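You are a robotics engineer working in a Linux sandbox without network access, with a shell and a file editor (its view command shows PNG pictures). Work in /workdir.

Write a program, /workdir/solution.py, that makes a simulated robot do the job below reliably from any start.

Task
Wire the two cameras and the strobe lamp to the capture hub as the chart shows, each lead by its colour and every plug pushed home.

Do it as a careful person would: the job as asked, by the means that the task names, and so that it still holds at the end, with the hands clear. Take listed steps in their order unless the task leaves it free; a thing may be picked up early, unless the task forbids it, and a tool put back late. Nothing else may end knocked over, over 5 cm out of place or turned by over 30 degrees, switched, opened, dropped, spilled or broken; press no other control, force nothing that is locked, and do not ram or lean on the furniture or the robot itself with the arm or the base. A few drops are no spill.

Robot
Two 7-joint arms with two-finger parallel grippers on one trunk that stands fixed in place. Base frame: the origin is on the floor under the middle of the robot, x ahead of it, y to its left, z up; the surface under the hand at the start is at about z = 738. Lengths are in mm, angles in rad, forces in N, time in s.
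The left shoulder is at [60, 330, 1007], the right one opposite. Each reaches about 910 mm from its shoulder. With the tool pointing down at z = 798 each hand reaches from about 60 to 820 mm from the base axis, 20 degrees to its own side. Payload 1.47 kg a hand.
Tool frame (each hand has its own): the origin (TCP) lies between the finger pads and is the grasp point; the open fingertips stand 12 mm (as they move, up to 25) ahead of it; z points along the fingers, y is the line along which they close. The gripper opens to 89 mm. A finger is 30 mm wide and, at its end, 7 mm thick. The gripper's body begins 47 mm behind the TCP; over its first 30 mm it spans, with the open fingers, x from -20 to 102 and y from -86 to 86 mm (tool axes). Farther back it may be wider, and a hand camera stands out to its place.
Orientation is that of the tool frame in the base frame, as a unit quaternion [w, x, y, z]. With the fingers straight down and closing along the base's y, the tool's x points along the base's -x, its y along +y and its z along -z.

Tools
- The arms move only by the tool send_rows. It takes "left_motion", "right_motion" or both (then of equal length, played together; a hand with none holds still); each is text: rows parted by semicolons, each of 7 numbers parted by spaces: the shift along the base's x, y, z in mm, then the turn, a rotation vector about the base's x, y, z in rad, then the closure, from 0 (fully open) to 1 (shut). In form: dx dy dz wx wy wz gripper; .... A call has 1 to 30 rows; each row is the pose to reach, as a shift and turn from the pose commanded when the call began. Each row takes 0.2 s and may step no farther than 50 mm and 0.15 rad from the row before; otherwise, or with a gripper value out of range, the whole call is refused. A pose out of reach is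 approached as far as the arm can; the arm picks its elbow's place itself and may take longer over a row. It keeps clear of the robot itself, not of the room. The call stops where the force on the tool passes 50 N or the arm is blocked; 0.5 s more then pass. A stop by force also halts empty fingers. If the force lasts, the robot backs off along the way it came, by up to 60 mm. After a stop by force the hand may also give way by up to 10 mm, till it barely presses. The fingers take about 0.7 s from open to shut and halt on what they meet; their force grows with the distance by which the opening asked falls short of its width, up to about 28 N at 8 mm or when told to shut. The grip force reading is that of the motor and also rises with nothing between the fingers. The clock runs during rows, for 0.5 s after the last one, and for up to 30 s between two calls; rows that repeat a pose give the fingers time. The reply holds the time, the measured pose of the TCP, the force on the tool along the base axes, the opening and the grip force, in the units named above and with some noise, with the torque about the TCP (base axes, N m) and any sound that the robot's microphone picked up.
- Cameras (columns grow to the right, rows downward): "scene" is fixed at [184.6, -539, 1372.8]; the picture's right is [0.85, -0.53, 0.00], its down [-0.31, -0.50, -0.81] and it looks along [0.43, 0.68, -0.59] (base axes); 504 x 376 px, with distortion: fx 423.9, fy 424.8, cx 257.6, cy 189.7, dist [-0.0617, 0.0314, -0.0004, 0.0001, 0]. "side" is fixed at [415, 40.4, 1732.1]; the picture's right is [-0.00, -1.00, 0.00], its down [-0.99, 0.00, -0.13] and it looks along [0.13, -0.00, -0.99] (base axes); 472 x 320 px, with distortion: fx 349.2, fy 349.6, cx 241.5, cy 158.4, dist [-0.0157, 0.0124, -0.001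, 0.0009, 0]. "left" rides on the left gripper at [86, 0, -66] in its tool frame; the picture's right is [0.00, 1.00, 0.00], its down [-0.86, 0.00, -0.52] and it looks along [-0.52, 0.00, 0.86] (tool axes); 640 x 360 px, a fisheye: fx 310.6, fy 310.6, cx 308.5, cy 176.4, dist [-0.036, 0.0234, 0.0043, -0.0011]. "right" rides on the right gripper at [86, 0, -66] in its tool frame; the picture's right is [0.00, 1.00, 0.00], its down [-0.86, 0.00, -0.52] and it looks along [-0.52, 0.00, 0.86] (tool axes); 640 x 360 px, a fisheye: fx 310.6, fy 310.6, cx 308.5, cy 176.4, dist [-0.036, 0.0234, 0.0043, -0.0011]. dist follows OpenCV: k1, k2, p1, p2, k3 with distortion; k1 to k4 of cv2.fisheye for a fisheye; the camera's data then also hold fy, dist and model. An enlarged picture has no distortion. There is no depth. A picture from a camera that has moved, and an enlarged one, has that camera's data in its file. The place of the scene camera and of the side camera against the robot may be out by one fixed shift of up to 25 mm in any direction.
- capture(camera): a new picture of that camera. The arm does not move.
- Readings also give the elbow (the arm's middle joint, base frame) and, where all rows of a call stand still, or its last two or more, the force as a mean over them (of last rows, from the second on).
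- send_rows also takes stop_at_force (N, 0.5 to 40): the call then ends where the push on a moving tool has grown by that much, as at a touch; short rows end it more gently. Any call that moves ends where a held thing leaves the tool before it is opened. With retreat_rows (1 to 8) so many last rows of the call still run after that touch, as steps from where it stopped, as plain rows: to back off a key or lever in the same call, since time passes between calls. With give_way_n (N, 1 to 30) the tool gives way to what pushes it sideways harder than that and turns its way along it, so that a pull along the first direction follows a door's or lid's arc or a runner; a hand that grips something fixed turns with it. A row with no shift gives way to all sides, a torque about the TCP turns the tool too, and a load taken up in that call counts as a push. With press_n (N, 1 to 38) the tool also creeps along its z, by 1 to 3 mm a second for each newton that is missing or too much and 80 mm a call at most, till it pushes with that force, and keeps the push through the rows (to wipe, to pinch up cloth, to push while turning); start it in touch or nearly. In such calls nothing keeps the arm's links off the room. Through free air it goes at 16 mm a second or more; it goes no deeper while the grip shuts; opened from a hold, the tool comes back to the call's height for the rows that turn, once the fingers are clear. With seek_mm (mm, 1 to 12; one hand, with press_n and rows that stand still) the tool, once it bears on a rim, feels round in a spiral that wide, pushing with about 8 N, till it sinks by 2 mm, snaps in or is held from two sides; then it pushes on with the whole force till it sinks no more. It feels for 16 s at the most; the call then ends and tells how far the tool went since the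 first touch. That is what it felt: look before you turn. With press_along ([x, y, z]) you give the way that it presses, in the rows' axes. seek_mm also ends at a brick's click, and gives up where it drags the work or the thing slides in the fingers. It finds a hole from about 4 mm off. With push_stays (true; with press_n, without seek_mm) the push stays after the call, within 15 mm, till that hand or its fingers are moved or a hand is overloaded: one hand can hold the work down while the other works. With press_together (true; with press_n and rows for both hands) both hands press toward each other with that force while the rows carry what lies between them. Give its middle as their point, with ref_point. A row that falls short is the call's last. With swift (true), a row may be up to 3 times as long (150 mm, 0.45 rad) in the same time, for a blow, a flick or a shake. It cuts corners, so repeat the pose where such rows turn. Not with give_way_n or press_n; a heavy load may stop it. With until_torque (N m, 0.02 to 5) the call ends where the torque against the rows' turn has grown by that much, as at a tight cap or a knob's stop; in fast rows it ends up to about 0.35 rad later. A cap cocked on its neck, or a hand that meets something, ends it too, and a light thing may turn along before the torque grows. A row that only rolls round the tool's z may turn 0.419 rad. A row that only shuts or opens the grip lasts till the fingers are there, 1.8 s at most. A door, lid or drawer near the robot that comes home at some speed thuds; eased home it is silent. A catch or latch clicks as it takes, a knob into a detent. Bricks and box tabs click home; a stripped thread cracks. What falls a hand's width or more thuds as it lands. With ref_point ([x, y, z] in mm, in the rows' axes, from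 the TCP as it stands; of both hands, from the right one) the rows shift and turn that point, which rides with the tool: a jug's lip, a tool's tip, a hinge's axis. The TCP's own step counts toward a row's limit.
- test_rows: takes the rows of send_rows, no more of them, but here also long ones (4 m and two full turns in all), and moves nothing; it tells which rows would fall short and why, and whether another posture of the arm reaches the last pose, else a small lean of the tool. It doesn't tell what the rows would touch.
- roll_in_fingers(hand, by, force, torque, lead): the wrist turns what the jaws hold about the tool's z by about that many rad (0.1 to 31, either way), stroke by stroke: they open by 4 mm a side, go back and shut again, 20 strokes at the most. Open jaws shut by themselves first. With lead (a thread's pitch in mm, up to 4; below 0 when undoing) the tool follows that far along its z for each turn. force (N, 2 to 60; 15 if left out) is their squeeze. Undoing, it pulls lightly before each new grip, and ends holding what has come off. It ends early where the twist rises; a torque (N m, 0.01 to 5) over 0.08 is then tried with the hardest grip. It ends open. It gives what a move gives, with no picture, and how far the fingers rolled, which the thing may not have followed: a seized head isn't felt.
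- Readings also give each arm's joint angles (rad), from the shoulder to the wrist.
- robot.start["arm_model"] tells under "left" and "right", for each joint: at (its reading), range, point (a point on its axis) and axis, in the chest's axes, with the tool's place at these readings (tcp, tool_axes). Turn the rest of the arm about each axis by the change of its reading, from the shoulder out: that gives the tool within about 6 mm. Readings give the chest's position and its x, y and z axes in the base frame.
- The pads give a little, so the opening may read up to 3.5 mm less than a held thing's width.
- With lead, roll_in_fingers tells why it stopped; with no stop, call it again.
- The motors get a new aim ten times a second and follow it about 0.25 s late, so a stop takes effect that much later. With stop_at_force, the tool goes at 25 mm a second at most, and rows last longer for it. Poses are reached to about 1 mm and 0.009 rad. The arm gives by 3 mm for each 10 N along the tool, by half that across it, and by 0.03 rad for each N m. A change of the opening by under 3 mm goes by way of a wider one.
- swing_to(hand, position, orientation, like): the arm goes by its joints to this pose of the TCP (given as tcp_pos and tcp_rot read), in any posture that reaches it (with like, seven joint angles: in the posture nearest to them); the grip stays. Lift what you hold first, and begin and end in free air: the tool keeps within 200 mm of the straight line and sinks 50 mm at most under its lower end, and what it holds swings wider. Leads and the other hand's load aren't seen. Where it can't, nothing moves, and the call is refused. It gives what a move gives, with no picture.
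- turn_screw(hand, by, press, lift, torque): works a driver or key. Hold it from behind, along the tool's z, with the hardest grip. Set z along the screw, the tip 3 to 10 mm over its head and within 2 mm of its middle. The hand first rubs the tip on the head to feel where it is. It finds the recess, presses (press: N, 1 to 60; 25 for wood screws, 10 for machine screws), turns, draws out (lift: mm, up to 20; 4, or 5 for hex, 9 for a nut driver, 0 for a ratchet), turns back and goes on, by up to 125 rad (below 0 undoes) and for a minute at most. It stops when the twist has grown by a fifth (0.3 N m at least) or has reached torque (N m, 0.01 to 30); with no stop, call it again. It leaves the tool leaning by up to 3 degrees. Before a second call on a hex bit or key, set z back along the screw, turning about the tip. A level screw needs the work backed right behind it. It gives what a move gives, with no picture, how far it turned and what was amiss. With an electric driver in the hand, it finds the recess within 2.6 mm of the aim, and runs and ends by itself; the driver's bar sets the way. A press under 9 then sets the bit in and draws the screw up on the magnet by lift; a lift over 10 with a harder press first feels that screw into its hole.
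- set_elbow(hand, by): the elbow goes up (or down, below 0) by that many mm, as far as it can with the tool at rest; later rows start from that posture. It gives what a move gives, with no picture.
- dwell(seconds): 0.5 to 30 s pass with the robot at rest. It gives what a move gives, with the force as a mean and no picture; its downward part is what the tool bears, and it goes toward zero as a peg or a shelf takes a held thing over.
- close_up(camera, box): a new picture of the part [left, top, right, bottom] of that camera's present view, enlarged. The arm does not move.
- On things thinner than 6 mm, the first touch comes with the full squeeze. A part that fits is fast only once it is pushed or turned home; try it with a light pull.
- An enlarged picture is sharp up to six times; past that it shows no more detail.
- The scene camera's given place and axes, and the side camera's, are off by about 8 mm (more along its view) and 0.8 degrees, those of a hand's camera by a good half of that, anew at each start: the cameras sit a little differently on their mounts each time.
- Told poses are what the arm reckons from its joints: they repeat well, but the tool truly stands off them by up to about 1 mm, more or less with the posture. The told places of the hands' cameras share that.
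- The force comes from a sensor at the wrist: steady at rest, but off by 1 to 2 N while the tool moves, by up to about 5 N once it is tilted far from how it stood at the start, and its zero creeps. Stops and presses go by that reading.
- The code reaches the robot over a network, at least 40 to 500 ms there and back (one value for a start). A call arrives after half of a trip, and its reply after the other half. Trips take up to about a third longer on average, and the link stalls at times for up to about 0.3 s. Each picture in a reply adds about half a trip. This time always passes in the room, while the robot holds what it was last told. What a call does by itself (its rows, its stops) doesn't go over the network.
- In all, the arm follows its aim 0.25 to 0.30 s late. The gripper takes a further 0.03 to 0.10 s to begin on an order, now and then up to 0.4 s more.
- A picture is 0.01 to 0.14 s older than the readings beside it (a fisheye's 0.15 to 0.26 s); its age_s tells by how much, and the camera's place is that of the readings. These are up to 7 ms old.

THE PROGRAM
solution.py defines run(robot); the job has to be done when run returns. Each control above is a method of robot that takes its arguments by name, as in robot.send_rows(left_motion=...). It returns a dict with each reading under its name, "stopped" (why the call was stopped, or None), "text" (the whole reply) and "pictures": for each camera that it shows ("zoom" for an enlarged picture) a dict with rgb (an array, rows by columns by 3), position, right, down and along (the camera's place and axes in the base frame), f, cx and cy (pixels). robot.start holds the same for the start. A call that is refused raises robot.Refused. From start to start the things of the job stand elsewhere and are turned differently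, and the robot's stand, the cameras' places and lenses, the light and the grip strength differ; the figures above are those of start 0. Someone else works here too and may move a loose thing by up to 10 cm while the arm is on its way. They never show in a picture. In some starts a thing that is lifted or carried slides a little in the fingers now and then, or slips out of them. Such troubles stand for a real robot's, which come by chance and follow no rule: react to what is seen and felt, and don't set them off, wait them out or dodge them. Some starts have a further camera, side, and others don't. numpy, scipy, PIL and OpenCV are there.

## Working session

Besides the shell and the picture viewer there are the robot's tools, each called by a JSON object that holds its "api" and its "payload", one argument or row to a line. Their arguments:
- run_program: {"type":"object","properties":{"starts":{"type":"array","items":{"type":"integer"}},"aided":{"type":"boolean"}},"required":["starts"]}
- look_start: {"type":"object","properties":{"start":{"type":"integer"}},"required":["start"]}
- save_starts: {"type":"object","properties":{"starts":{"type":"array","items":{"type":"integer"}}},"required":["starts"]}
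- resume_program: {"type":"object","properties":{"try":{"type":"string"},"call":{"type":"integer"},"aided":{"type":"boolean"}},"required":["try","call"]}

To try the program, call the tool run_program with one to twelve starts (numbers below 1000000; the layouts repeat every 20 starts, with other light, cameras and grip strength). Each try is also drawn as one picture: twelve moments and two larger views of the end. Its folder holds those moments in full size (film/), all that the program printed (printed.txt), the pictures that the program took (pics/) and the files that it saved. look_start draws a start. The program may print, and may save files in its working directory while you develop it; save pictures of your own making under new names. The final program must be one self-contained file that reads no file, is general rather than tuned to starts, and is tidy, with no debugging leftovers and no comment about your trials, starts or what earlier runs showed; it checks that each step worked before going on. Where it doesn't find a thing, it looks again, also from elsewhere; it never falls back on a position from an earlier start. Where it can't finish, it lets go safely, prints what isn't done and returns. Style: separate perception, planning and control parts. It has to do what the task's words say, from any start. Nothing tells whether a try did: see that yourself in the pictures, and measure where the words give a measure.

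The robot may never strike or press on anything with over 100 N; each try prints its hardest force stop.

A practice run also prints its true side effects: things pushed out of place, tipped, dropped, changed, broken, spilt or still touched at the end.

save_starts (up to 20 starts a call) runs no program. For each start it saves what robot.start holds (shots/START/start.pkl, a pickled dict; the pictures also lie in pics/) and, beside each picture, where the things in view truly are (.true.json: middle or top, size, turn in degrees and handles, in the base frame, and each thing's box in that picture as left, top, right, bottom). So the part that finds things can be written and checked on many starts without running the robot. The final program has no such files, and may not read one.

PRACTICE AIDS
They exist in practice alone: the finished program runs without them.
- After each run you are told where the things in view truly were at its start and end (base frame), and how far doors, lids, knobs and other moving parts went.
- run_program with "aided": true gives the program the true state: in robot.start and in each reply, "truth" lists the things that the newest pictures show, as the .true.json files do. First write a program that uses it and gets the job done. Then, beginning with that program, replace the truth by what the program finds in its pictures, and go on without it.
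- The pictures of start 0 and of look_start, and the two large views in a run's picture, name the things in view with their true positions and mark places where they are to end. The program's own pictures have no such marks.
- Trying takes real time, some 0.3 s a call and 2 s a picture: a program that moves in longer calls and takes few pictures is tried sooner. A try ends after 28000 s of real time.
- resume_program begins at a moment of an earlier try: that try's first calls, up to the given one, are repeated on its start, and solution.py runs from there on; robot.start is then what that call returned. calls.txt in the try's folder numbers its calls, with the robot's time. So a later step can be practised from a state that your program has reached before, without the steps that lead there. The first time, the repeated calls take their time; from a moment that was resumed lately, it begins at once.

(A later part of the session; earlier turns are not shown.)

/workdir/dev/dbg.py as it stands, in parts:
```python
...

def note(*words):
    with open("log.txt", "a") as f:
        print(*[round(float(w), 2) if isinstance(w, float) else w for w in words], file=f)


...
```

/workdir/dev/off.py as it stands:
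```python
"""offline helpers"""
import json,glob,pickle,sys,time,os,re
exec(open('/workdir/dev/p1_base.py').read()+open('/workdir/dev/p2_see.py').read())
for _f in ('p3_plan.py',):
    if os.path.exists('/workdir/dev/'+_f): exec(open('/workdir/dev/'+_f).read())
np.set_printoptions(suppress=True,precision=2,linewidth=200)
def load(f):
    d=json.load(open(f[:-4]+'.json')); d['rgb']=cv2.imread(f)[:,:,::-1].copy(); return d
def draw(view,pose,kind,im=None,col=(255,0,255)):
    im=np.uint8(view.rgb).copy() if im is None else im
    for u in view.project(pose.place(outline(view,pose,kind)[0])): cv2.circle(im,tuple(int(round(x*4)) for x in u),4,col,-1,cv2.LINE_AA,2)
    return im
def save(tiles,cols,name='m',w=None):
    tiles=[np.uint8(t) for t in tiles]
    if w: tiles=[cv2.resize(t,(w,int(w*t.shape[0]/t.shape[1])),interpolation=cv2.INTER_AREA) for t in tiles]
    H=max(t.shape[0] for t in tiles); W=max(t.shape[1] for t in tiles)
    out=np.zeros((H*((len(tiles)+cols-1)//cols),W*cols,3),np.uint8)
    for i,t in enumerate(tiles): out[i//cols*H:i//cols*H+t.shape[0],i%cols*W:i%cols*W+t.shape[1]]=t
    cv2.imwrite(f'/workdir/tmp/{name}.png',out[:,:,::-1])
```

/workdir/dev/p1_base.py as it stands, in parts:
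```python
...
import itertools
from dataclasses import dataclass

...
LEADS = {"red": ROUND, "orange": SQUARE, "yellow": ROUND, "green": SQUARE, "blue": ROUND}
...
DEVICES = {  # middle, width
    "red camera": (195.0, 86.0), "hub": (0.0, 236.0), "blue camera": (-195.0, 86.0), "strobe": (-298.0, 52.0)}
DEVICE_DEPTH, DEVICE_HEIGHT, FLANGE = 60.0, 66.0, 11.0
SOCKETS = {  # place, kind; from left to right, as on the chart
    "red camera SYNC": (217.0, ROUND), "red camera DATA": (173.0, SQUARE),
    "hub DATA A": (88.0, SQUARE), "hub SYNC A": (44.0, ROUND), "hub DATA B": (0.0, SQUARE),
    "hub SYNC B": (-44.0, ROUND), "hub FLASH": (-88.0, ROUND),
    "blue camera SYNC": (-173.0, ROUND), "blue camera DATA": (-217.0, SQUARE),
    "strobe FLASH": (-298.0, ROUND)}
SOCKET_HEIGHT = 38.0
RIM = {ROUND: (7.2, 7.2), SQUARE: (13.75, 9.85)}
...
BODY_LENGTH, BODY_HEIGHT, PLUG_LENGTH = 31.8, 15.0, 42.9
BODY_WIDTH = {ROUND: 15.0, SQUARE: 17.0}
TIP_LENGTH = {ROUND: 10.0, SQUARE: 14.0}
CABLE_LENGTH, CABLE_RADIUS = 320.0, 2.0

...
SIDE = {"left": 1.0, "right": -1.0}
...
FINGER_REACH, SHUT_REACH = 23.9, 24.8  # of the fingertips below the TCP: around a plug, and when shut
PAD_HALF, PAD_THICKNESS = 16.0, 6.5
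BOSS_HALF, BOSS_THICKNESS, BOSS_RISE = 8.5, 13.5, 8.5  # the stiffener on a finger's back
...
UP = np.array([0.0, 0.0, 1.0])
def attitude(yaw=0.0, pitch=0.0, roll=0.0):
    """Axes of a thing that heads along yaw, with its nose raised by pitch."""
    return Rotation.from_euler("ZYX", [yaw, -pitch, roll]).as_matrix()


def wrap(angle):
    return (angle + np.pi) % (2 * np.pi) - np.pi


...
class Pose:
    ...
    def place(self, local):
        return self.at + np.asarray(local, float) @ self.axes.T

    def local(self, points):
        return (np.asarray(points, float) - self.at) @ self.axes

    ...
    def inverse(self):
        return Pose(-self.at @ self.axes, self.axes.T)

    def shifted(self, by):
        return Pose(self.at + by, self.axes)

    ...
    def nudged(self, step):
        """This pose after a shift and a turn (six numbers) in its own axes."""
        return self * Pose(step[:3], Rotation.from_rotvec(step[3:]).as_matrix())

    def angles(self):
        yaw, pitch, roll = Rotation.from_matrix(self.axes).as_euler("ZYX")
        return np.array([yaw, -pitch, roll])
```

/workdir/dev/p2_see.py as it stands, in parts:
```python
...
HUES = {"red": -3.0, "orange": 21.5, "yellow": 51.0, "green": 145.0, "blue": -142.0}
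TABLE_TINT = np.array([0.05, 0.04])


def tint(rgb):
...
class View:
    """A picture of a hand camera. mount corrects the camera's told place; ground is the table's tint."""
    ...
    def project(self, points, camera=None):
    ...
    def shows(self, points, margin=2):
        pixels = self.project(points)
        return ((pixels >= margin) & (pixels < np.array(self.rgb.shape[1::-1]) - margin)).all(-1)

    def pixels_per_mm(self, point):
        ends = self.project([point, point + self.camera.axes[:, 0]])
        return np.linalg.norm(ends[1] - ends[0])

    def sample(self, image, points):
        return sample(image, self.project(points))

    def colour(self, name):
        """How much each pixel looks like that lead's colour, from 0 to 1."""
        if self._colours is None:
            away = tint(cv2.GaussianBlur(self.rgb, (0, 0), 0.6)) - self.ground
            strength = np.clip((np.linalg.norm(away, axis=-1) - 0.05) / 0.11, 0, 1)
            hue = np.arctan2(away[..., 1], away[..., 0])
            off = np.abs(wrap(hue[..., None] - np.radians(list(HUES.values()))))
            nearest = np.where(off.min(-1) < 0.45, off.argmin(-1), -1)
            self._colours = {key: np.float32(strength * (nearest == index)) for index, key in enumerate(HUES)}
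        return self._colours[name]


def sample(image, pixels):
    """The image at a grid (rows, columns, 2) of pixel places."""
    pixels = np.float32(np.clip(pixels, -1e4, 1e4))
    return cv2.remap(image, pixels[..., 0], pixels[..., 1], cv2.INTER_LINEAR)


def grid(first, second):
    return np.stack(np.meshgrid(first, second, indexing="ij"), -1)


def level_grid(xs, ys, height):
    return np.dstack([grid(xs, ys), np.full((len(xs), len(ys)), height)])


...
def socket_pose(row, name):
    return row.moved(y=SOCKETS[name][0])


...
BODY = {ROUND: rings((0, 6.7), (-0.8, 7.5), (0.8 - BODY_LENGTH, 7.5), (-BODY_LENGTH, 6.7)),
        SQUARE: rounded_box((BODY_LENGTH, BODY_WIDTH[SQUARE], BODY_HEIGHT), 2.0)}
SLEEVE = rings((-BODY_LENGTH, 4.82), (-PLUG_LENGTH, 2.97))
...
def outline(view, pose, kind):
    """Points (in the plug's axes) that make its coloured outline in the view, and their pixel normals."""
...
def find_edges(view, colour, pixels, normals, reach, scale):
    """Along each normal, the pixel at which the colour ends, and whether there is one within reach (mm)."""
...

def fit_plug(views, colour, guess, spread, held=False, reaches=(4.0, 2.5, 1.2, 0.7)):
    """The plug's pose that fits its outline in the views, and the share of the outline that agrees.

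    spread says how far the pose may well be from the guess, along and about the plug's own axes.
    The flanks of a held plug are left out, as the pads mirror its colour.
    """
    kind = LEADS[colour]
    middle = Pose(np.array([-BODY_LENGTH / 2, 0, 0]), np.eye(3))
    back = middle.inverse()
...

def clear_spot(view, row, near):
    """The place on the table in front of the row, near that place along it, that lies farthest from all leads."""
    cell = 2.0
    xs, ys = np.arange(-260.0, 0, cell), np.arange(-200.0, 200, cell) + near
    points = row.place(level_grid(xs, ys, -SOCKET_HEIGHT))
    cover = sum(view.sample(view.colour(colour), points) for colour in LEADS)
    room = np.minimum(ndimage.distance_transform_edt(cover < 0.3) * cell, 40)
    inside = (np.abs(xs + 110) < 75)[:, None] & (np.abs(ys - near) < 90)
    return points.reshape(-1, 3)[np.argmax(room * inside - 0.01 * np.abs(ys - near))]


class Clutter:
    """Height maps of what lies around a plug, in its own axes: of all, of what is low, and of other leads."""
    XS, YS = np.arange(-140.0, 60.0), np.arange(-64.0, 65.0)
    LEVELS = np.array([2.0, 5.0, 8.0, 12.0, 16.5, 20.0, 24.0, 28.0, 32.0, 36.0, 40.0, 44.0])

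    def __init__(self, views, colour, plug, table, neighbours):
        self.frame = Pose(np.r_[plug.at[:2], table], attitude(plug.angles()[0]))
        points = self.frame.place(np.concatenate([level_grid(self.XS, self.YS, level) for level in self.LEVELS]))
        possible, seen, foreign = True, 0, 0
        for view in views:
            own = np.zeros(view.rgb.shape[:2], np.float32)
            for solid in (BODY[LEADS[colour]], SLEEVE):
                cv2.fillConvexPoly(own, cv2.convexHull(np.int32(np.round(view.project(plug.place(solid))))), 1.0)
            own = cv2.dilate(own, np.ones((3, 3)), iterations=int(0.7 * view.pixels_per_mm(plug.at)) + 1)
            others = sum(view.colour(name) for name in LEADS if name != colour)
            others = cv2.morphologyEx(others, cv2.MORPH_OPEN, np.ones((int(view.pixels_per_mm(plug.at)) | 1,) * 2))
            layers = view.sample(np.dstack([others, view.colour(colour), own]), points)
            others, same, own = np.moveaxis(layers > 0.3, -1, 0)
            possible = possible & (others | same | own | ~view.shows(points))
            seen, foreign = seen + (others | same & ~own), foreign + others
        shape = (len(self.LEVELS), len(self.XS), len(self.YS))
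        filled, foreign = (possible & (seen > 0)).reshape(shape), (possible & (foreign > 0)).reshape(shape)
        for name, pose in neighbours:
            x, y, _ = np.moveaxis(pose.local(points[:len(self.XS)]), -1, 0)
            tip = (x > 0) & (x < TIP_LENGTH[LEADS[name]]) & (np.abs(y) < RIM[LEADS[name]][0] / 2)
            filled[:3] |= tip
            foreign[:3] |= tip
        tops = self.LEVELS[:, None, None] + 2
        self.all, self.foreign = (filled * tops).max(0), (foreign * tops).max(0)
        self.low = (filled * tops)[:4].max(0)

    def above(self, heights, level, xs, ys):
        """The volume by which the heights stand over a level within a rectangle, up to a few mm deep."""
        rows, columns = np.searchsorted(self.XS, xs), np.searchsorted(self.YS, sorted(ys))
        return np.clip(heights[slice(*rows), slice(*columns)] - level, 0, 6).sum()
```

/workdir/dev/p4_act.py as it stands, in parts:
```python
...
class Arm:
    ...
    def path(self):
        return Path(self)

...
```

View /workdir/tmp/m.png

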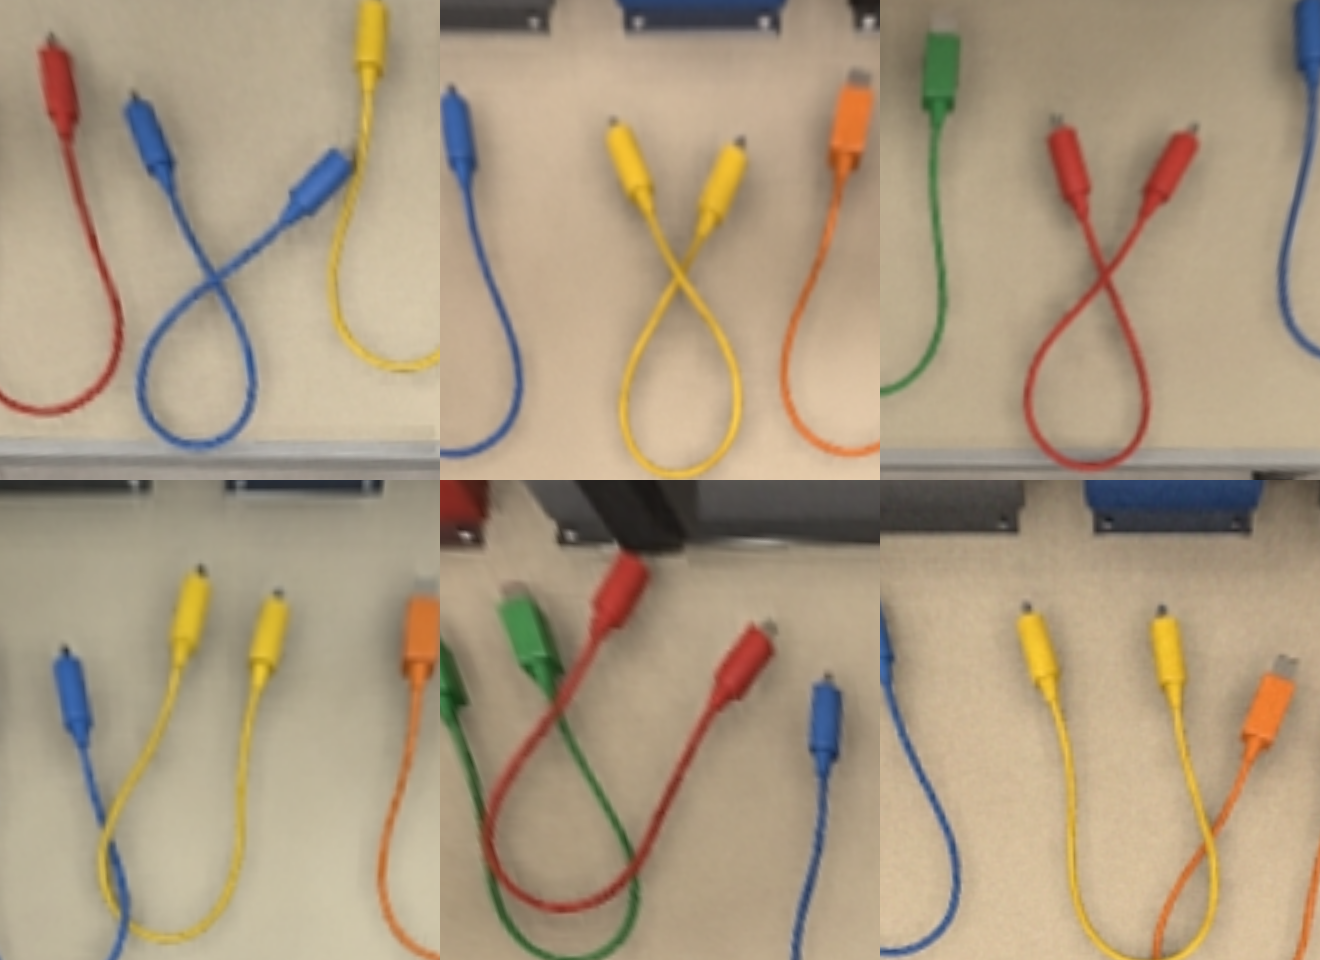

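```bash
cd /workdir/dev; mkdir -p v2; cp p?_*.py v2/; python3 - <<'E'
s=open('p2_see.py').read()
s=s.replace('''        return self._colours[name]

''','''        return self._colours[name]

    def other_colours(self, name):
        """Where things of the other leads' colours are, without the fringes that colours have."""
        others = sum(self.colour(other) for other in LEADS if other != name)
        return cv2.morphologyEx(others, cv2.MORPH_OPEN, np.ones((2, 2) if self.fisheye else (5, 5)))

''')
i=s.index('def fit_plug(')
s=s[:i]+'''def fit_plug(views, colour, guess, spread, part=None, coverable=True):
    """The plug's pose that fits its outline in the views, and the share of the outline that agrees.

    spread says how far the pose may well be from the guess, along and about the plug's own axes.
    part picks the points of the outline that count. Where other leads can cover it, their edges are left out.
    """
    middle = Pose(np.array([-BODY_LENGTH / 2, 0, 0]), np.eye(3))
    back = middle.inverse()
    covers = [view.other_colours(colour) * coverable for view in views]
    step, share = np.zeros(6), 0.0
    for reach in (4.0, 2.5, 1.2, 0.7):
        pose = (guess * middle).nudged(step) * back
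        matches, total = [], 0
        for view, cover in zip(views, covers):
            points, normals = outline(view, pose, LEADS[colour])
            if part:
                points, normals = points[part(points)], normals[part(points)]
            scale, pixels = view.pixels_per_mm(pose.at), view.project(pose.place(points))
            edges, found = find_edges(view, colour, pixels, normals, reach, scale)
            bare = sample(cover, np.stack([pixels, edges + scale * normals], 1)).max(1) < 0.5
            matches.append((view, points[found & bare], normals[found & bare], edges[found & bare], scale))
            total += max(bare.sum(), len(points) / 2)

        def gaps(x):
            moved = (guess * middle).nudged(x) * back
            return np.concatenate([((view.project(moved.place(points)) - edges) * normals).sum(1) / scale
                                   for view, points, normals, edges, scale in matches])

        def misfit(x):
            errors = gaps(x) / (0.2 * reach)
            return np.r_[np.sign(errors) * np.sqrt(np.log1p(errors ** 2)), x / spread]

        step = least_squares(misfit, step, x_scale=spread, max_nfev=15).x
        share = np.sum(np.abs(gaps(step)) < 0.45) / total
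    return (guess * middle).nudged(step) * back, share


def fit_held_plug(view, colour, guess):
    """The pose of a plug between the fingers, or None. Its flanks are left out, as the pads mirror its colour."""
    def ends(points):
        return np.abs(points[:, 1]) < BODY_WIDTH[LEADS[colour]] / 2 - 1.2

    for x, z, pitch in itertools.product((0.0, -6.0, 6.0), (0.0, -4.0), (0.0, 0.2, -0.2)):
        start = guess * Pose(np.array([x - 20, 0, z]), attitude(0, pitch)).moved(20)
        plug, share = fit_plug([view], colour, start, np.array([3, 1, 3, 0.02, 0.08, 0.03]), ends, coverable=False)
        if share > 0.8:
            return plug
    return None


def seat_gap(view, colour, socket):
    """How far the plug stands out of that socket, by its rear; None where no plug is in it."""
    fits = [fit_plug([view], colour, socket.moved(-gap), np.array([4, 1, 0.5, 0.02, 0.02, 0.04]),
                     lambda points: points[:, 0] < -24) for gap in (0.0, 6.0)]
    plug, share = max(fits, key=lambda fit: fit[1])
    note("   seat", socket.local(plug.at), np.degrees(plug.angles()), round(share, 2))
    return -socket.local(plug.at)[0] if share > 0.6 else None


def plug_stencils(yaw, cell):
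    """Weights around a body's middle that sum to 1: over a plug lying at that yaw, and around it."""
    span = np.arange(-40.0, 40.1, cell)
    along, across = np.moveaxis(grid(span, span) @ attitude(yaw)[:2, :2], -1, 0)
    along, across = along - BODY_LENGTH / 2, np.abs(across)
    inside = [(0.75, (along < -1) & (along > 1 - BODY_LENGTH) & (across < 6.5)),
              (0.25, (along < -BODY_LENGTH) & (along > -PLUG_LENGTH - 4) & (across < 2.5))]
    around = [(0.3, (along < -BODY_LENGTH - 4) & (along > -PLUG_LENGTH - 6) & (across > 5.5) & (across < 10)),
              (0.4, (along > 2) & (along < 10) & (across < 8)),
              (0.3, (along < 0) & (along > -BODY_LENGTH) & (across > 9) & (across < 14))]
    return [np.float32(sum(weight * part / part.sum() for weight, part in parts)) for parts in (inside, around)]


def find_plugs(view, colour, row, count, near=None):
    """Poses of up to so many plugs of a colour that lie in front of the row, or right near a place."""
    cell, level = 1.25, BODY_HEIGHT / 2 - SOCKET_HEIGHT
    xs, ys = np.arange(-360.0, -FLANGE, cell), np.arange(-460.0, 400.0, cell)
    if near is not None:
        xs, ys = (values[np.abs(values - middle) < 55] for values, middle in zip((xs, ys), row.local(near)))
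    points = row.place(level_grid(xs, ys, level))
    own, others = view.sample(view.colour(colour), points), view.sample(view.other_colours(colour), points)
    yaws, scores = np.arange(48) * np.pi / 24, []
    for inside, around in (plug_stencils(yaw, cell) for yaw in yaws):
        bare, covered, beside = (cv2.filter2D(image, -1, stencil, borderType=cv2.BORDER_CONSTANT)
                                 for image, stencil in ((own, inside), (others, inside), (own, around)))
        scores.append((bare > 0.45) * (bare + 0.9 * np.minimum(covered, 0.35) - 0.75 * beside))
    best, turn, found = np.max(scores, 0), np.argmax(scores, 0), []
    if near is not None:
        best[np.linalg.norm(points - near, axis=-1) > 22] = 0
    while len(found) < count and best.size and best.max() > 0.6:
        i, j = np.unravel_index(best.argmax(), best.shape)
        middle = Pose(points[i, j], row.axes @ attitude(yaws[turn[i, j]]))
        found.append(middle.moved(BODY_LENGTH / 2))
        away = np.abs(middle.local(points))
        best[(away[..., 0] < 28) & (away[..., 1] < 12)] = 0
    return found


def trace_cable(views, colour, plug, table, length=104.0):
    """Points, CABLE_STEP apart, along the first stretch of the cable behind a lying plug."""
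    images = [cv2.GaussianBlur(view.colour(colour) + 0.6 * view.other_colours(colour), (0, 0),
                               1.3 * view.pixels_per_mm(plug.at)) for view in views]
    turns, climbs = grid(np.linspace(-0.24, 0.24, 13), [-1.0, 0.0, 1.0]).reshape(-1, 2).T
    paths, headings, scores = plug.place([[[-PLUG_LENGTH, 0, 0]]]), plug.angles()[:1] + np.pi, np.zeros(1)
    for _ in range(int(length / CABLE_STEP)):
        headings = headings[:, None] + turns
        heights = np.maximum(paths[:, -1, 2:] + climbs, table + CABLE_RADIUS)
        ends = np.dstack([paths[:, -1:, :2] + CABLE_STEP * np.dstack([np.cos(headings), np.sin(headings)]), heights])
        fits = [np.where(view.shows(ends, 12), view.sample(image, ends), np.nan) for view, image in zip(views, images)]
        scores = scores[:, None] + np.nanmean([*fits, 0 * heights], 0) - 1.5 * turns ** 2 - 0.003 * (heights - table)
        _, distinct = np.unique(np.round(np.dstack([ends, 10 * headings]).reshape(-1, 4)[np.argsort(-scores, None)[:3000]]),
                                axis=0, return_index=True)
        kept = np.unravel_index(np.argsort(-scores, None)[np.sort(distinct)[:200]], scores.shape)
        paths, headings, scores = np.hstack([paths[kept[0]], ends[kept][:, None]]), headings[kept], scores[kept]
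    return paths[0]


'''+s[s.index('def clear_spot('):s.index('class Clutter')]+'''class Clutter:
    """What lies around a plug and its cable: the places, how high it may reach there, and how high its low part."""
    LEVELS = np.array([2.0, 5.0, 8.0, 12.0, 16.5, 20.0, 24.0, 28.0, 32.0, 36.0, 40.0, 44.0])

    def __init__(self, views, colour, plug, cable, table, neighbours):
        frame = Pose(np.r_[plug.at[:2], table], attitude(plug.angles()[0]))
        floor = frame.place(level_grid(np.arange(-165.0, 60.0), np.arange(-85.0, 86.0), 0.0))
        points = np.concatenate([floor + level * UP for level in self.LEVELS])
        possible, seen = True, False
        for view in views:
            own, scale = np.zeros(view.rgb.shape[:2], np.float32), view.pixels_per_mm(plug.at)
            for solid in (BODY[LEADS[colour]], SLEEVE):
                cv2.fillConvexPoly(own, cv2.convexHull(np.int32(np.round(view.project(plug.place(solid))))), 1.0)
            cv2.polylines(own, [np.int32(np.round(view.project(cable)))], False, 1.0, int(5 * scale))
            own = cv2.dilate(own, np.ones((3, 3)), iterations=int(scale) + 1)
            same = view.colour(colour)
            strange, hidden = np.moveaxis(view.sample(np.dstack(
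                [view.other_colours(colour) + same * (1 - own), same]), points) > 0.3, -1, 0)
            possible, seen = possible & (strange | hidden | ~view.shows(points)), seen | strange
        filled = (possible & seen).reshape(len(self.LEVELS), -1)
        floor = floor.reshape(-1, 3)
        for name, pose in neighbours:
            x, y, _ = pose.local(floor).T
            filled[:3] |= (x > 0) & (x < TIP_LENGTH[LEADS[name]]) & (np.abs(y) < RIM[LEADS[name]][0] / 2)
        heights = (filled * (self.LEVELS[:, None] + CABLE_RADIUS))[:, filled.any(0)]
        self.places, self.tops, self.low = floor[filled.any(0)], heights.max(0), heights[:4].max(0)
'''
open('p2_see.py','w').write(s)
b=open('p1_base.py').read()
b=b.replace('CABLE_LENGTH, CABLE_RADIUS = 320.0, 2.0','CABLE_RADIUS = 2.0')
open('p1_base.py','w').write(b)
s=open('p2_see.py').read()
s=s.replace('TABLE_TINT = np.array([0.05, 0.04])\n','TABLE_TINT = np.array([0.05, 0.04])\nCABLE_STEP = 4.0\n')
open('p2_see.py','w').write(s)
o=open('off.py').read()
if 'def note' not in o: open('off.py','a').write('''def note(*a): print(*a)
def pic(run,n): return load(glob.glob(f'/workdir/runs/{run}/pics/{n:03d}_*.png')[0])
''')
E
cat > p3_plan.py <<'E'


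# =============================================================================
# Planning
# =============================================================================

CHART = {"red camera SYNC": "red", "hub SYNC A": "red", "red camera DATA": "green", "hub DATA A": "green",
         "hub DATA B": "orange", "blue camera DATA": "orange", "hub SYNC B": "blue", "blue camera SYNC": "blue",
         "hub FLASH": "yellow", "strobe FLASH": "yellow"}
# A lead's first plug opens its bend, which keeps the second one free; a finished lead covers few loose plugs.
ORDER = ["strobe FLASH", "hub FLASH", "blue camera SYNC", "hub SYNC B", "red camera SYNC", "hub SYNC A",
         "hub DATA A", "red camera DATA", "hub DATA B", "blue camera DATA"]

WORK_MIDDLE = {"left": 130.0, "right": -150.0}
GRIP_BACK = 21.0  # from a plug's front to the middle of the pads
OVER_PLUGS = BODY_HEIGHT + 2.0


def strain(hand, pose):
    """How near the arm is to the end of its reach or of its wrist's turn; up to 1 is comfortable."""
    shoulder = pose.local([60.0, 330.0 * SIDE[hand], 1007.0])
    wrist = np.r_[76 * shoulder[:2] / np.linalg.norm(shoulder[:2]), 247.0]
    stretch = np.linalg.norm(wrist - shoulder)
    bearing = np.arctan2(pose.at[1] - 330.0 * SIDE[hand], pose.at[0] - 60.0)
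    inward = SIDE[hand] * wrap(bearing - pose.angles()[0])
    return max(stretch / 634, np.hypot(stretch / 660, max(inward, 0) / 0.8), -inward / 2.4)


def view_pose(hand, at, yaw=0.0):
    """A pose at that place, leaning and turning outward as far as the arm needs."""
    poses = [Pose(at, attitude(yaw + turn * SIDE[hand], lean)) for turn in (0, 0.2, 0.4) for lean in np.arange(0, 0.55, 0.05)]
    return min(poses, key=lambda pose: max(strain(hand, pose), 1))


def on_table(pose, table):
    return Pose(np.r_[pose.at[:2], table], attitude(pose.angles()[0]))


@dataclass
class Grasp:
    """A way of taking hold of a lead. The fingers come down open, or else shut at land and sweep to the spot."""
    spot: Pose  # on the table under the middle of the pads
    pitch: float
    opening: float
    level: float = 2.0  # of the fingertips over the table
    land: tuple = None  # in the spot's axes
    back: float = None  # from the plug's front to the spot; None on the cable
    bother: float = 0.0  # what it costs even where nothing is in its way

    def hand(self, level=None, shift=(0.0, 0.0)):
        rise = (self.level if level is None else level) + PAD_HALF * np.sin(self.pitch)
        return Pose(self.spot.place([*shift, rise]), attitude(self.spot.angles()[0], self.pitch)).moved(z=FINGER_REACH)

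    def held(self):
        """The plug's pose in the hand once the fingers have shut on it."""
        return self.hand().inverse() * self.spot.moved(self.back, 0, BODY_HEIGHT / 2)

    def resembles(self, other):
        starts = [grasp.spot.place([*(grasp.land or (0, 0)), 0]) for grasp in (self, other)]
        return ((self.land is None) == (other.land is None) and np.linalg.norm(starts[0] - starts[1]) < 15
                and np.linalg.norm(self.spot.at - other.spot.at) < (7 if self.back else 15))


def plug_grasp(plug, width, pitch=0.0, skew=0.0, back=GRIP_BACK, slack=12.0, aside=0.0, level=2.0):
    """A grasp of a plug's body; plug lies on the table's plane. Skewed fingers turn the plug as they shut."""
    spot = plug.moved(-back, aside) * Pose(np.zeros(3), attitude(skew))
    opening = width / np.cos(skew) + 2 * PAD_HALF * np.tan(abs(skew)) + slack
    bother = 2 * (back - GRIP_BACK) + 2 * (12 - slack) + 2 * abs(aside) + 12 * (level - 2)
    return Grasp(spot, pitch, opening, level, None, back, bother)


def plug_grasps(plug, width, pitch, skew):
    for back, (slack, aside), level in itertools.product(
            (GRIP_BACK, 25.0, 29.0), ((12.0, 0.0), (7.0, 0.0), (4.5, 0.0), (7.0, 1.5), (7.0, -1.5)), (2.0, 4.5)):
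        yield plug_grasp(plug, width, pitch, skew, back, slack, aside, level)


def cable_grasps(hand, cable, table):
    for index in range(2, len(cable) - 4, 2):
        ahead = cable[index - 2] - cable[index + 2]
        for turn, opening in itertools.product((0, np.pi), (20.0, 13.0)):
            spot = on_table(Pose(cable[index], attitude(np.arctan2(ahead[1], ahead[0]) + turn)), table)
            grasps = [Grasp(spot, pitch, opening, 1.2, bother=110 + 2 * index - opening) for pitch in (0.0, 0.1, 0.2, 0.3)]
            yield min(grasps, key=lambda grasp: max(strain(hand, grasp.hand()), 0.97))


def sweeps(grasp, sleeves):
    """The same grasp, reached by pushing raised cables aside. They are stiff near the sleeves of seated plugs."""
    for distance, turn in [(0.0, 0.0), *itertools.product((8.0, 16.0, 24.0, 34.0, 46.0), np.arange(8) * np.pi / 4)]:
        stiff = sum(max(0, 65 - np.linalg.norm((sleeve - grasp.spot.at)[:2])) for sleeve in sleeves)
        yield replace(grasp, land=(distance * np.cos(turn), distance * np.sin(turn)),
                      bother=grasp.bother + 20 + 0.8 * distance + 4 * stiff)


def overlap(places, heights, level, half):
    """The volume of clutter (places in the hand's axes) in the way of the fingers, or between them, from a level up."""
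    along, across = np.abs(places[:, :2]).T
    pads = (along < PAD_HALF + 1) & (across < half + PAD_THICKNESS + 1)
    bosses = (along < BOSS_HALF) & (across < half + BOSS_THICKNESS) & ~pads
    weights = np.where(across[pads] < half, 2, 1)
    return weights @ np.clip(heights[pads] - level, 0, 6) + 0.3 * np.clip(heights[bosses] - level - BOSS_RISE, 0, 6).sum()


def grasp_cost(grasp, clutter):
    places = grasp.spot.local(clutter.places)
    if grasp.land is None:
        return grasp.bother + overlap(places, clutter.tops, grasp.level, grasp.opening / 2)
    return (grasp.bother + overlap(places - [*grasp.land, 0], clutter.tops, OVER_PLUGS + 1.5, 1.0)
            + overlap(places, clutter.low, grasp.level, grasp.opening / 2))


def hits_fixtures(hand, opening, row, wired):
    """Whether the hand would meet a device or a seated plug at this pose or on its way down to it."""
    half = opening / 2
    parts = [(PAD_HALF, half + PAD_THICKNESS, 0), (BOSS_HALF, half + BOSS_THICKNESS, BOSS_RISE),
             (14, half + 20, 44), (10, half + 36, 58), (10, half + 58, 64), (26, 62, 72)]
    points = hand.place([[x * length, y * width, rise - FINGER_REACH] for length, width, rise in parts
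                         for x in np.linspace(-1, 1, 5) for y in np.linspace(-1, 1, 7)])
    x, y, z = (row.local(points) + [0, 0, SOCKET_HEIGHT]).T
    hit = False
    for middle, width in DEVICES.values():
        hit |= (np.abs(y - middle) < width / 2 + 2) & ((x > -2) & (z < DEVICE_HEIGHT + 2) | (x > -FLANGE - 1) & (z < 7))
    for name in wired:
        hit |= (np.abs(y - SOCKETS[name][0]) < 10) & (x > -PLUG_LENGTH - 4) & (z < SOCKET_HEIGHT + 8)
    return hit.any()


def feasible(grasp, hand, row, wired):
    poses = [(grasp.hand(), grasp.opening)] + ([(grasp.hand(OVER_PLUGS, grasp.land), 0.0)] if grasp.land else [])
    return all(strain(hand, pose) < 1.015 and not hits_fixtures(pose, opening, row, wired) for pose, opening in poses)


def choose_grasp(grasps, hand, clutter, row, wired, failed):
    """The cheapest of the grasps or their sweeps that is feasible and unlike those that failed, and its cost."""
    sleeves = [socket_pose(row, name).place([-PLUG_LENGTH, 0, 0]) for name in wired]
    options = [option for grasp in grasps for option in (grasp, *sweeps(grasp, sleeves))]
    costs = [grasp_cost(grasp, clutter) + 150 * sum(map(grasp.resembles, failed)) for grasp in options]
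    return next(((options[index], costs[index]) for index in np.argsort(costs)
                 if feasible(options[index], hand, row, wired)), (None, np.inf))


def choose_hand(plug, socket, usual):
    """The hand, its lean and its skew with which the plug can be taken and pushed home, or None."""
    options = itertools.product(SIDE, np.arange(0, 0.36, 0.05), np.arange(-0.75, 0.76, 0.125))
    for hand, pitch, skew in sorted(options, key=lambda o: 0.15 * (o[0] != usual) + o[1] + 0.4 * abs(o[2])):
        grasp = plug_grasp(plug, 0.0, pitch, skew)
        seat = socket * grasp.held().inverse()
        poses = (grasp.hand(), grasp.hand(60), seat.shifted(8 * socket.axes[:, 0]), seat.shifted(25 * UP))
        if all(strain(hand, pose) < 1 for pose in poses):
            return hand, pitch, skew
    return None


def back_off(grasp, clutter):
    """How far the held plug has to be drawn back before it is lifted, so that its tip hooks nothing."""
    if grasp.land and grasp.land[0] < -5:
        return 20 - grasp.land[0]
    x, y, _ = grasp.spot.local(clutter.places).T
    return 22.0 * (np.sum((x > PAD_HALF) & (x < grasp.back + 14) & (np.abs(y) < 7) & (clutter.tops > 10)) > 10)


def choose_drag(grasp, plug, width, hand, clutter, row, wired, socket):
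    """The grasp of the cable, moved to where the plug will lie free and can be taken."""
    heading = wrap(plug.angles()[0] - row.angles()[0])
    best, lowest = grasp, np.inf
    for x, y, share in itertools.product(range(-75, -14, 15), range(-45, 46, 15), (0.0, 0.5)):
        moved = replace(grasp, land=None, spot=Pose(grasp.spot.at + plug.axes @ [x, y, 0], attitude(-share * heading) @ grasp.spot.axes))
        rest = moved.spot * grasp.spot.inverse() * plug
        then = plug_grasp(rest, width, slack=20.0)
        cost = grasp_cost(then, clutter) - 0.5 * x + 1.5 * abs(y) + 15 * share
        if cost < lowest and feasible(moved, hand, row, wired):
            back, along, _ = row.local(rest.at)
            cost += 300 * hits_fixtures(then.hand(), then.opening, row, wired) + 300 * (back < -200 or along < -310)
            if cost < lowest:
                cost += 300 * (choose_hand(rest, socket, hand) is None)
            if cost < lowest:
                best, lowest = moved, cost
    return best
E
sed -i 's/from dataclasses import dataclass$/from dataclasses import dataclass, replace/' p1_base.py
cat > s6.py <<'E'
from off import *
T=[]
m10=np.r_[-1.7,3.4,-7.8,np.radians([0.2,-0.2,-0.2])]; r10=np.array([619.1,81.1,777.5])
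m10l=np.r_[-0.6,1.8,1.8,np.radians([-0.2,0,-0.3])]; r10l=np.array([617.9,79.2,778.])
m4=np.r_[2.3,1,-8.6,np.radians([0,0.3,0])]; r4=np.array([718.4,-70.2,778.2])
m1=np.r_[-5.9,1.5,3.5,np.radians([-0.1,-0.3,0])]; r1=np.array([569.1,79.6,778.3])
Y={'strobe FLASH','hub FLASH','hub SYNC B'}
cases=[('010_start10',[68,71,73],'blue',m10,r10,Y,'blue camera SYNC'),('010_start10',[79,82],'blue',m10,r10,Y,'blue camera SYNC'),('010_start4',[168,170],'green',m4,r4,set(SOCKETS)-{'red camera DATA'},'red camera DATA'),
('010_start10',[184,186,188],'green',m10l,r10l,set(SOCKETS)-{'red camera DATA'},'red camera DATA'),('010_start10',[93,96,98],'orange',m10,r10,Y,'hub DATA B')]
fs=sorted(glob.glob('/workdir/runs/010_start1/pics/*.png')); print([os.path.basename(f) for f in fs[-7:]])
n=[int(os.path.basename(f)[:3]) for f in fs[-5:]]
cases.append(('010_start1',n[:3],'blue',m1,r1,Y,'blue camera SYNC'))
for run,ns,c,m,r,wired,name in cases:
    t0=time.time()
    vs=[View(pic(run,n),m) for n in ns]; row=Pose(r,np.eye(3)); table=r[2]-38
    ps=find_plugs(vs[0],c,row,2 if c=='orange' else 1); p=max(ps,key=lambda p:p.at[1])
    q=find_plugs(vs[1],c,row,1,p.place([-16,0,0]))[0]
    f,sh=fit_plug(vs[1:],c,q,np.array([5,5,.3,.02,.012,.2]))
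    t1=time.time()
    cable=trace_cable(vs,c,f,table); t2=time.time()
    cl=Clutter(vs,c,f,cable,table,[]); t3=time.time()
    flat=on_table(f,table); w=BODY_WIDTH[LEADS[c]]
    hand,pitch,skew=choose_hand(flat,socket_pose(row,name),'left' if c=='green' else 'right')
    g,cost=choose_grasp([*plug_grasps(flat,w,pitch,skew),*cable_grasps(hand,cable,table)],hand,cl,row,wired,[]); t4=time.time()
    print([(row.local(x.at)[:2].round(),round(np.degrees(x.angles()[0]))) for x in (p,q,f)],round(sh,2),hand,pitch,skew,'back',g.back,'open',g.opening,'lev',g.level,'land',g.land and np.round(g.land),round(cost),np.diff([t0,t1,t2,t3,t4]))
    print('   z',(cable[::3,2]-table).round())
    im=draw(vs[1],f,LEADS[c])
    for u in vs[1].project(cable): cv2.circle(im,tuple(map(int,u)),3,(0,0,0),-1)
    def rect(g,col,sh=(0,0),h=None):
        h=g.opening/2 if h is None else h
        for s in (-1,1): cv2.polylines(im,[np.int32(vs[1].project(g.spot.moved(*sh).place([[-16,s*h,2],[16,s*h,2],[16,s*(h+6.5),2],[-16,s*(h+6.5),2]])))],True,col,2)
    rect(g,(255,255,255))
    if g.land: rect(g,(0,255,255),g.land,0)
    if not g.back: rect(choose_drag(g,flat,w,hand,cl,row,wired,socket_pose(row,name)),(255,0,0))
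    T.append(im)
    im2=np.zeros((640,640,3),np.uint8)
    for u,a,b in zip(vs[1].project(cl.places+7*UP),cl.tops,cl.low): cv2.circle(im2,tuple(map(int,u)),3,(int(b*18),0,int(a*5.5)),-1)
    T.append(draw(vs[1],f,LEADS[c],im2,(255,255,255)))
save(T,4,w=400)
E
python3 s6.py
```

```text
['052_zoom.png', '059_zoom.png', '065_right.png', '068_zoom.png', '070_zoom.png', '077_right.png', '080_zoom.png']
[(array([ -57., -121.]), -22), (array([ -57., -120.]), -22), (array([ -58., -119.]), -21)] 0.98 right 0.0 0.0 back None open 20.0 lev 1.2 land None 102 [1.51 0.13 0.17 0.74]
   z [7. 4. 2. 2. 2. 3. 3. 2. 2.]
[(array([ -69., -116.]), -22), (array([ -55., -120.]), -22), (array([ -57., -119.]), -21)] 0.99 right 0.0 0.0 back None open 20.0 lev 1.2 land None 94 [1.32 0.11 0.12 0.86]
   z [7. 4. 2. 2. 2. 2. 2. 2. 2.]
[(array([-99., 206.]), 45), (array([-98., 207.]), 45), (array([-100.,  207.]), 47)] 0.97 left 0.0 0.0 back None open 20.0 lev 1.2 land None 134 [1.28 0.11 0.12 0.6 ]
   z [7. 5. 2. 2. 2. 2. 2. 2. 3.]
[(array([-74., 205.]), 38), (array([-74., 207.]), 38), (array([-76., 206.]), 39)] 0.98 left 0.0 0.0 back None open 20.0 lev 1.2 land [0. 0.] 154 [1.46 0.14 0.17 0.66]
   z [7. 6. 3. 2. 2. 2. 2. 2. 2.]
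[(array([ -98., -235.]), -8), (array([ -95., -231.]), 0), (array([-100., -233.]), -4)] 1.0 right 0.0 0.0 back None open 20.0 lev 1.2 land None 102 [1.43 0.13 0.17 0.51]
   z [9. 6. 5. 4. 3. 5. 2. 2. 3.]
[(array([-25., -52.]), 15), (array([-26., -51.]), 15), (array([-26., -50.]), 19)] 1.0 right 0.0 0.0 back None open 20.0 lev 1.2 land None 102 [1.35 0.13 0.17 0.6 ]
   z [5. 4. 3. 2. 3. 3. 2. 2. 2.]
```

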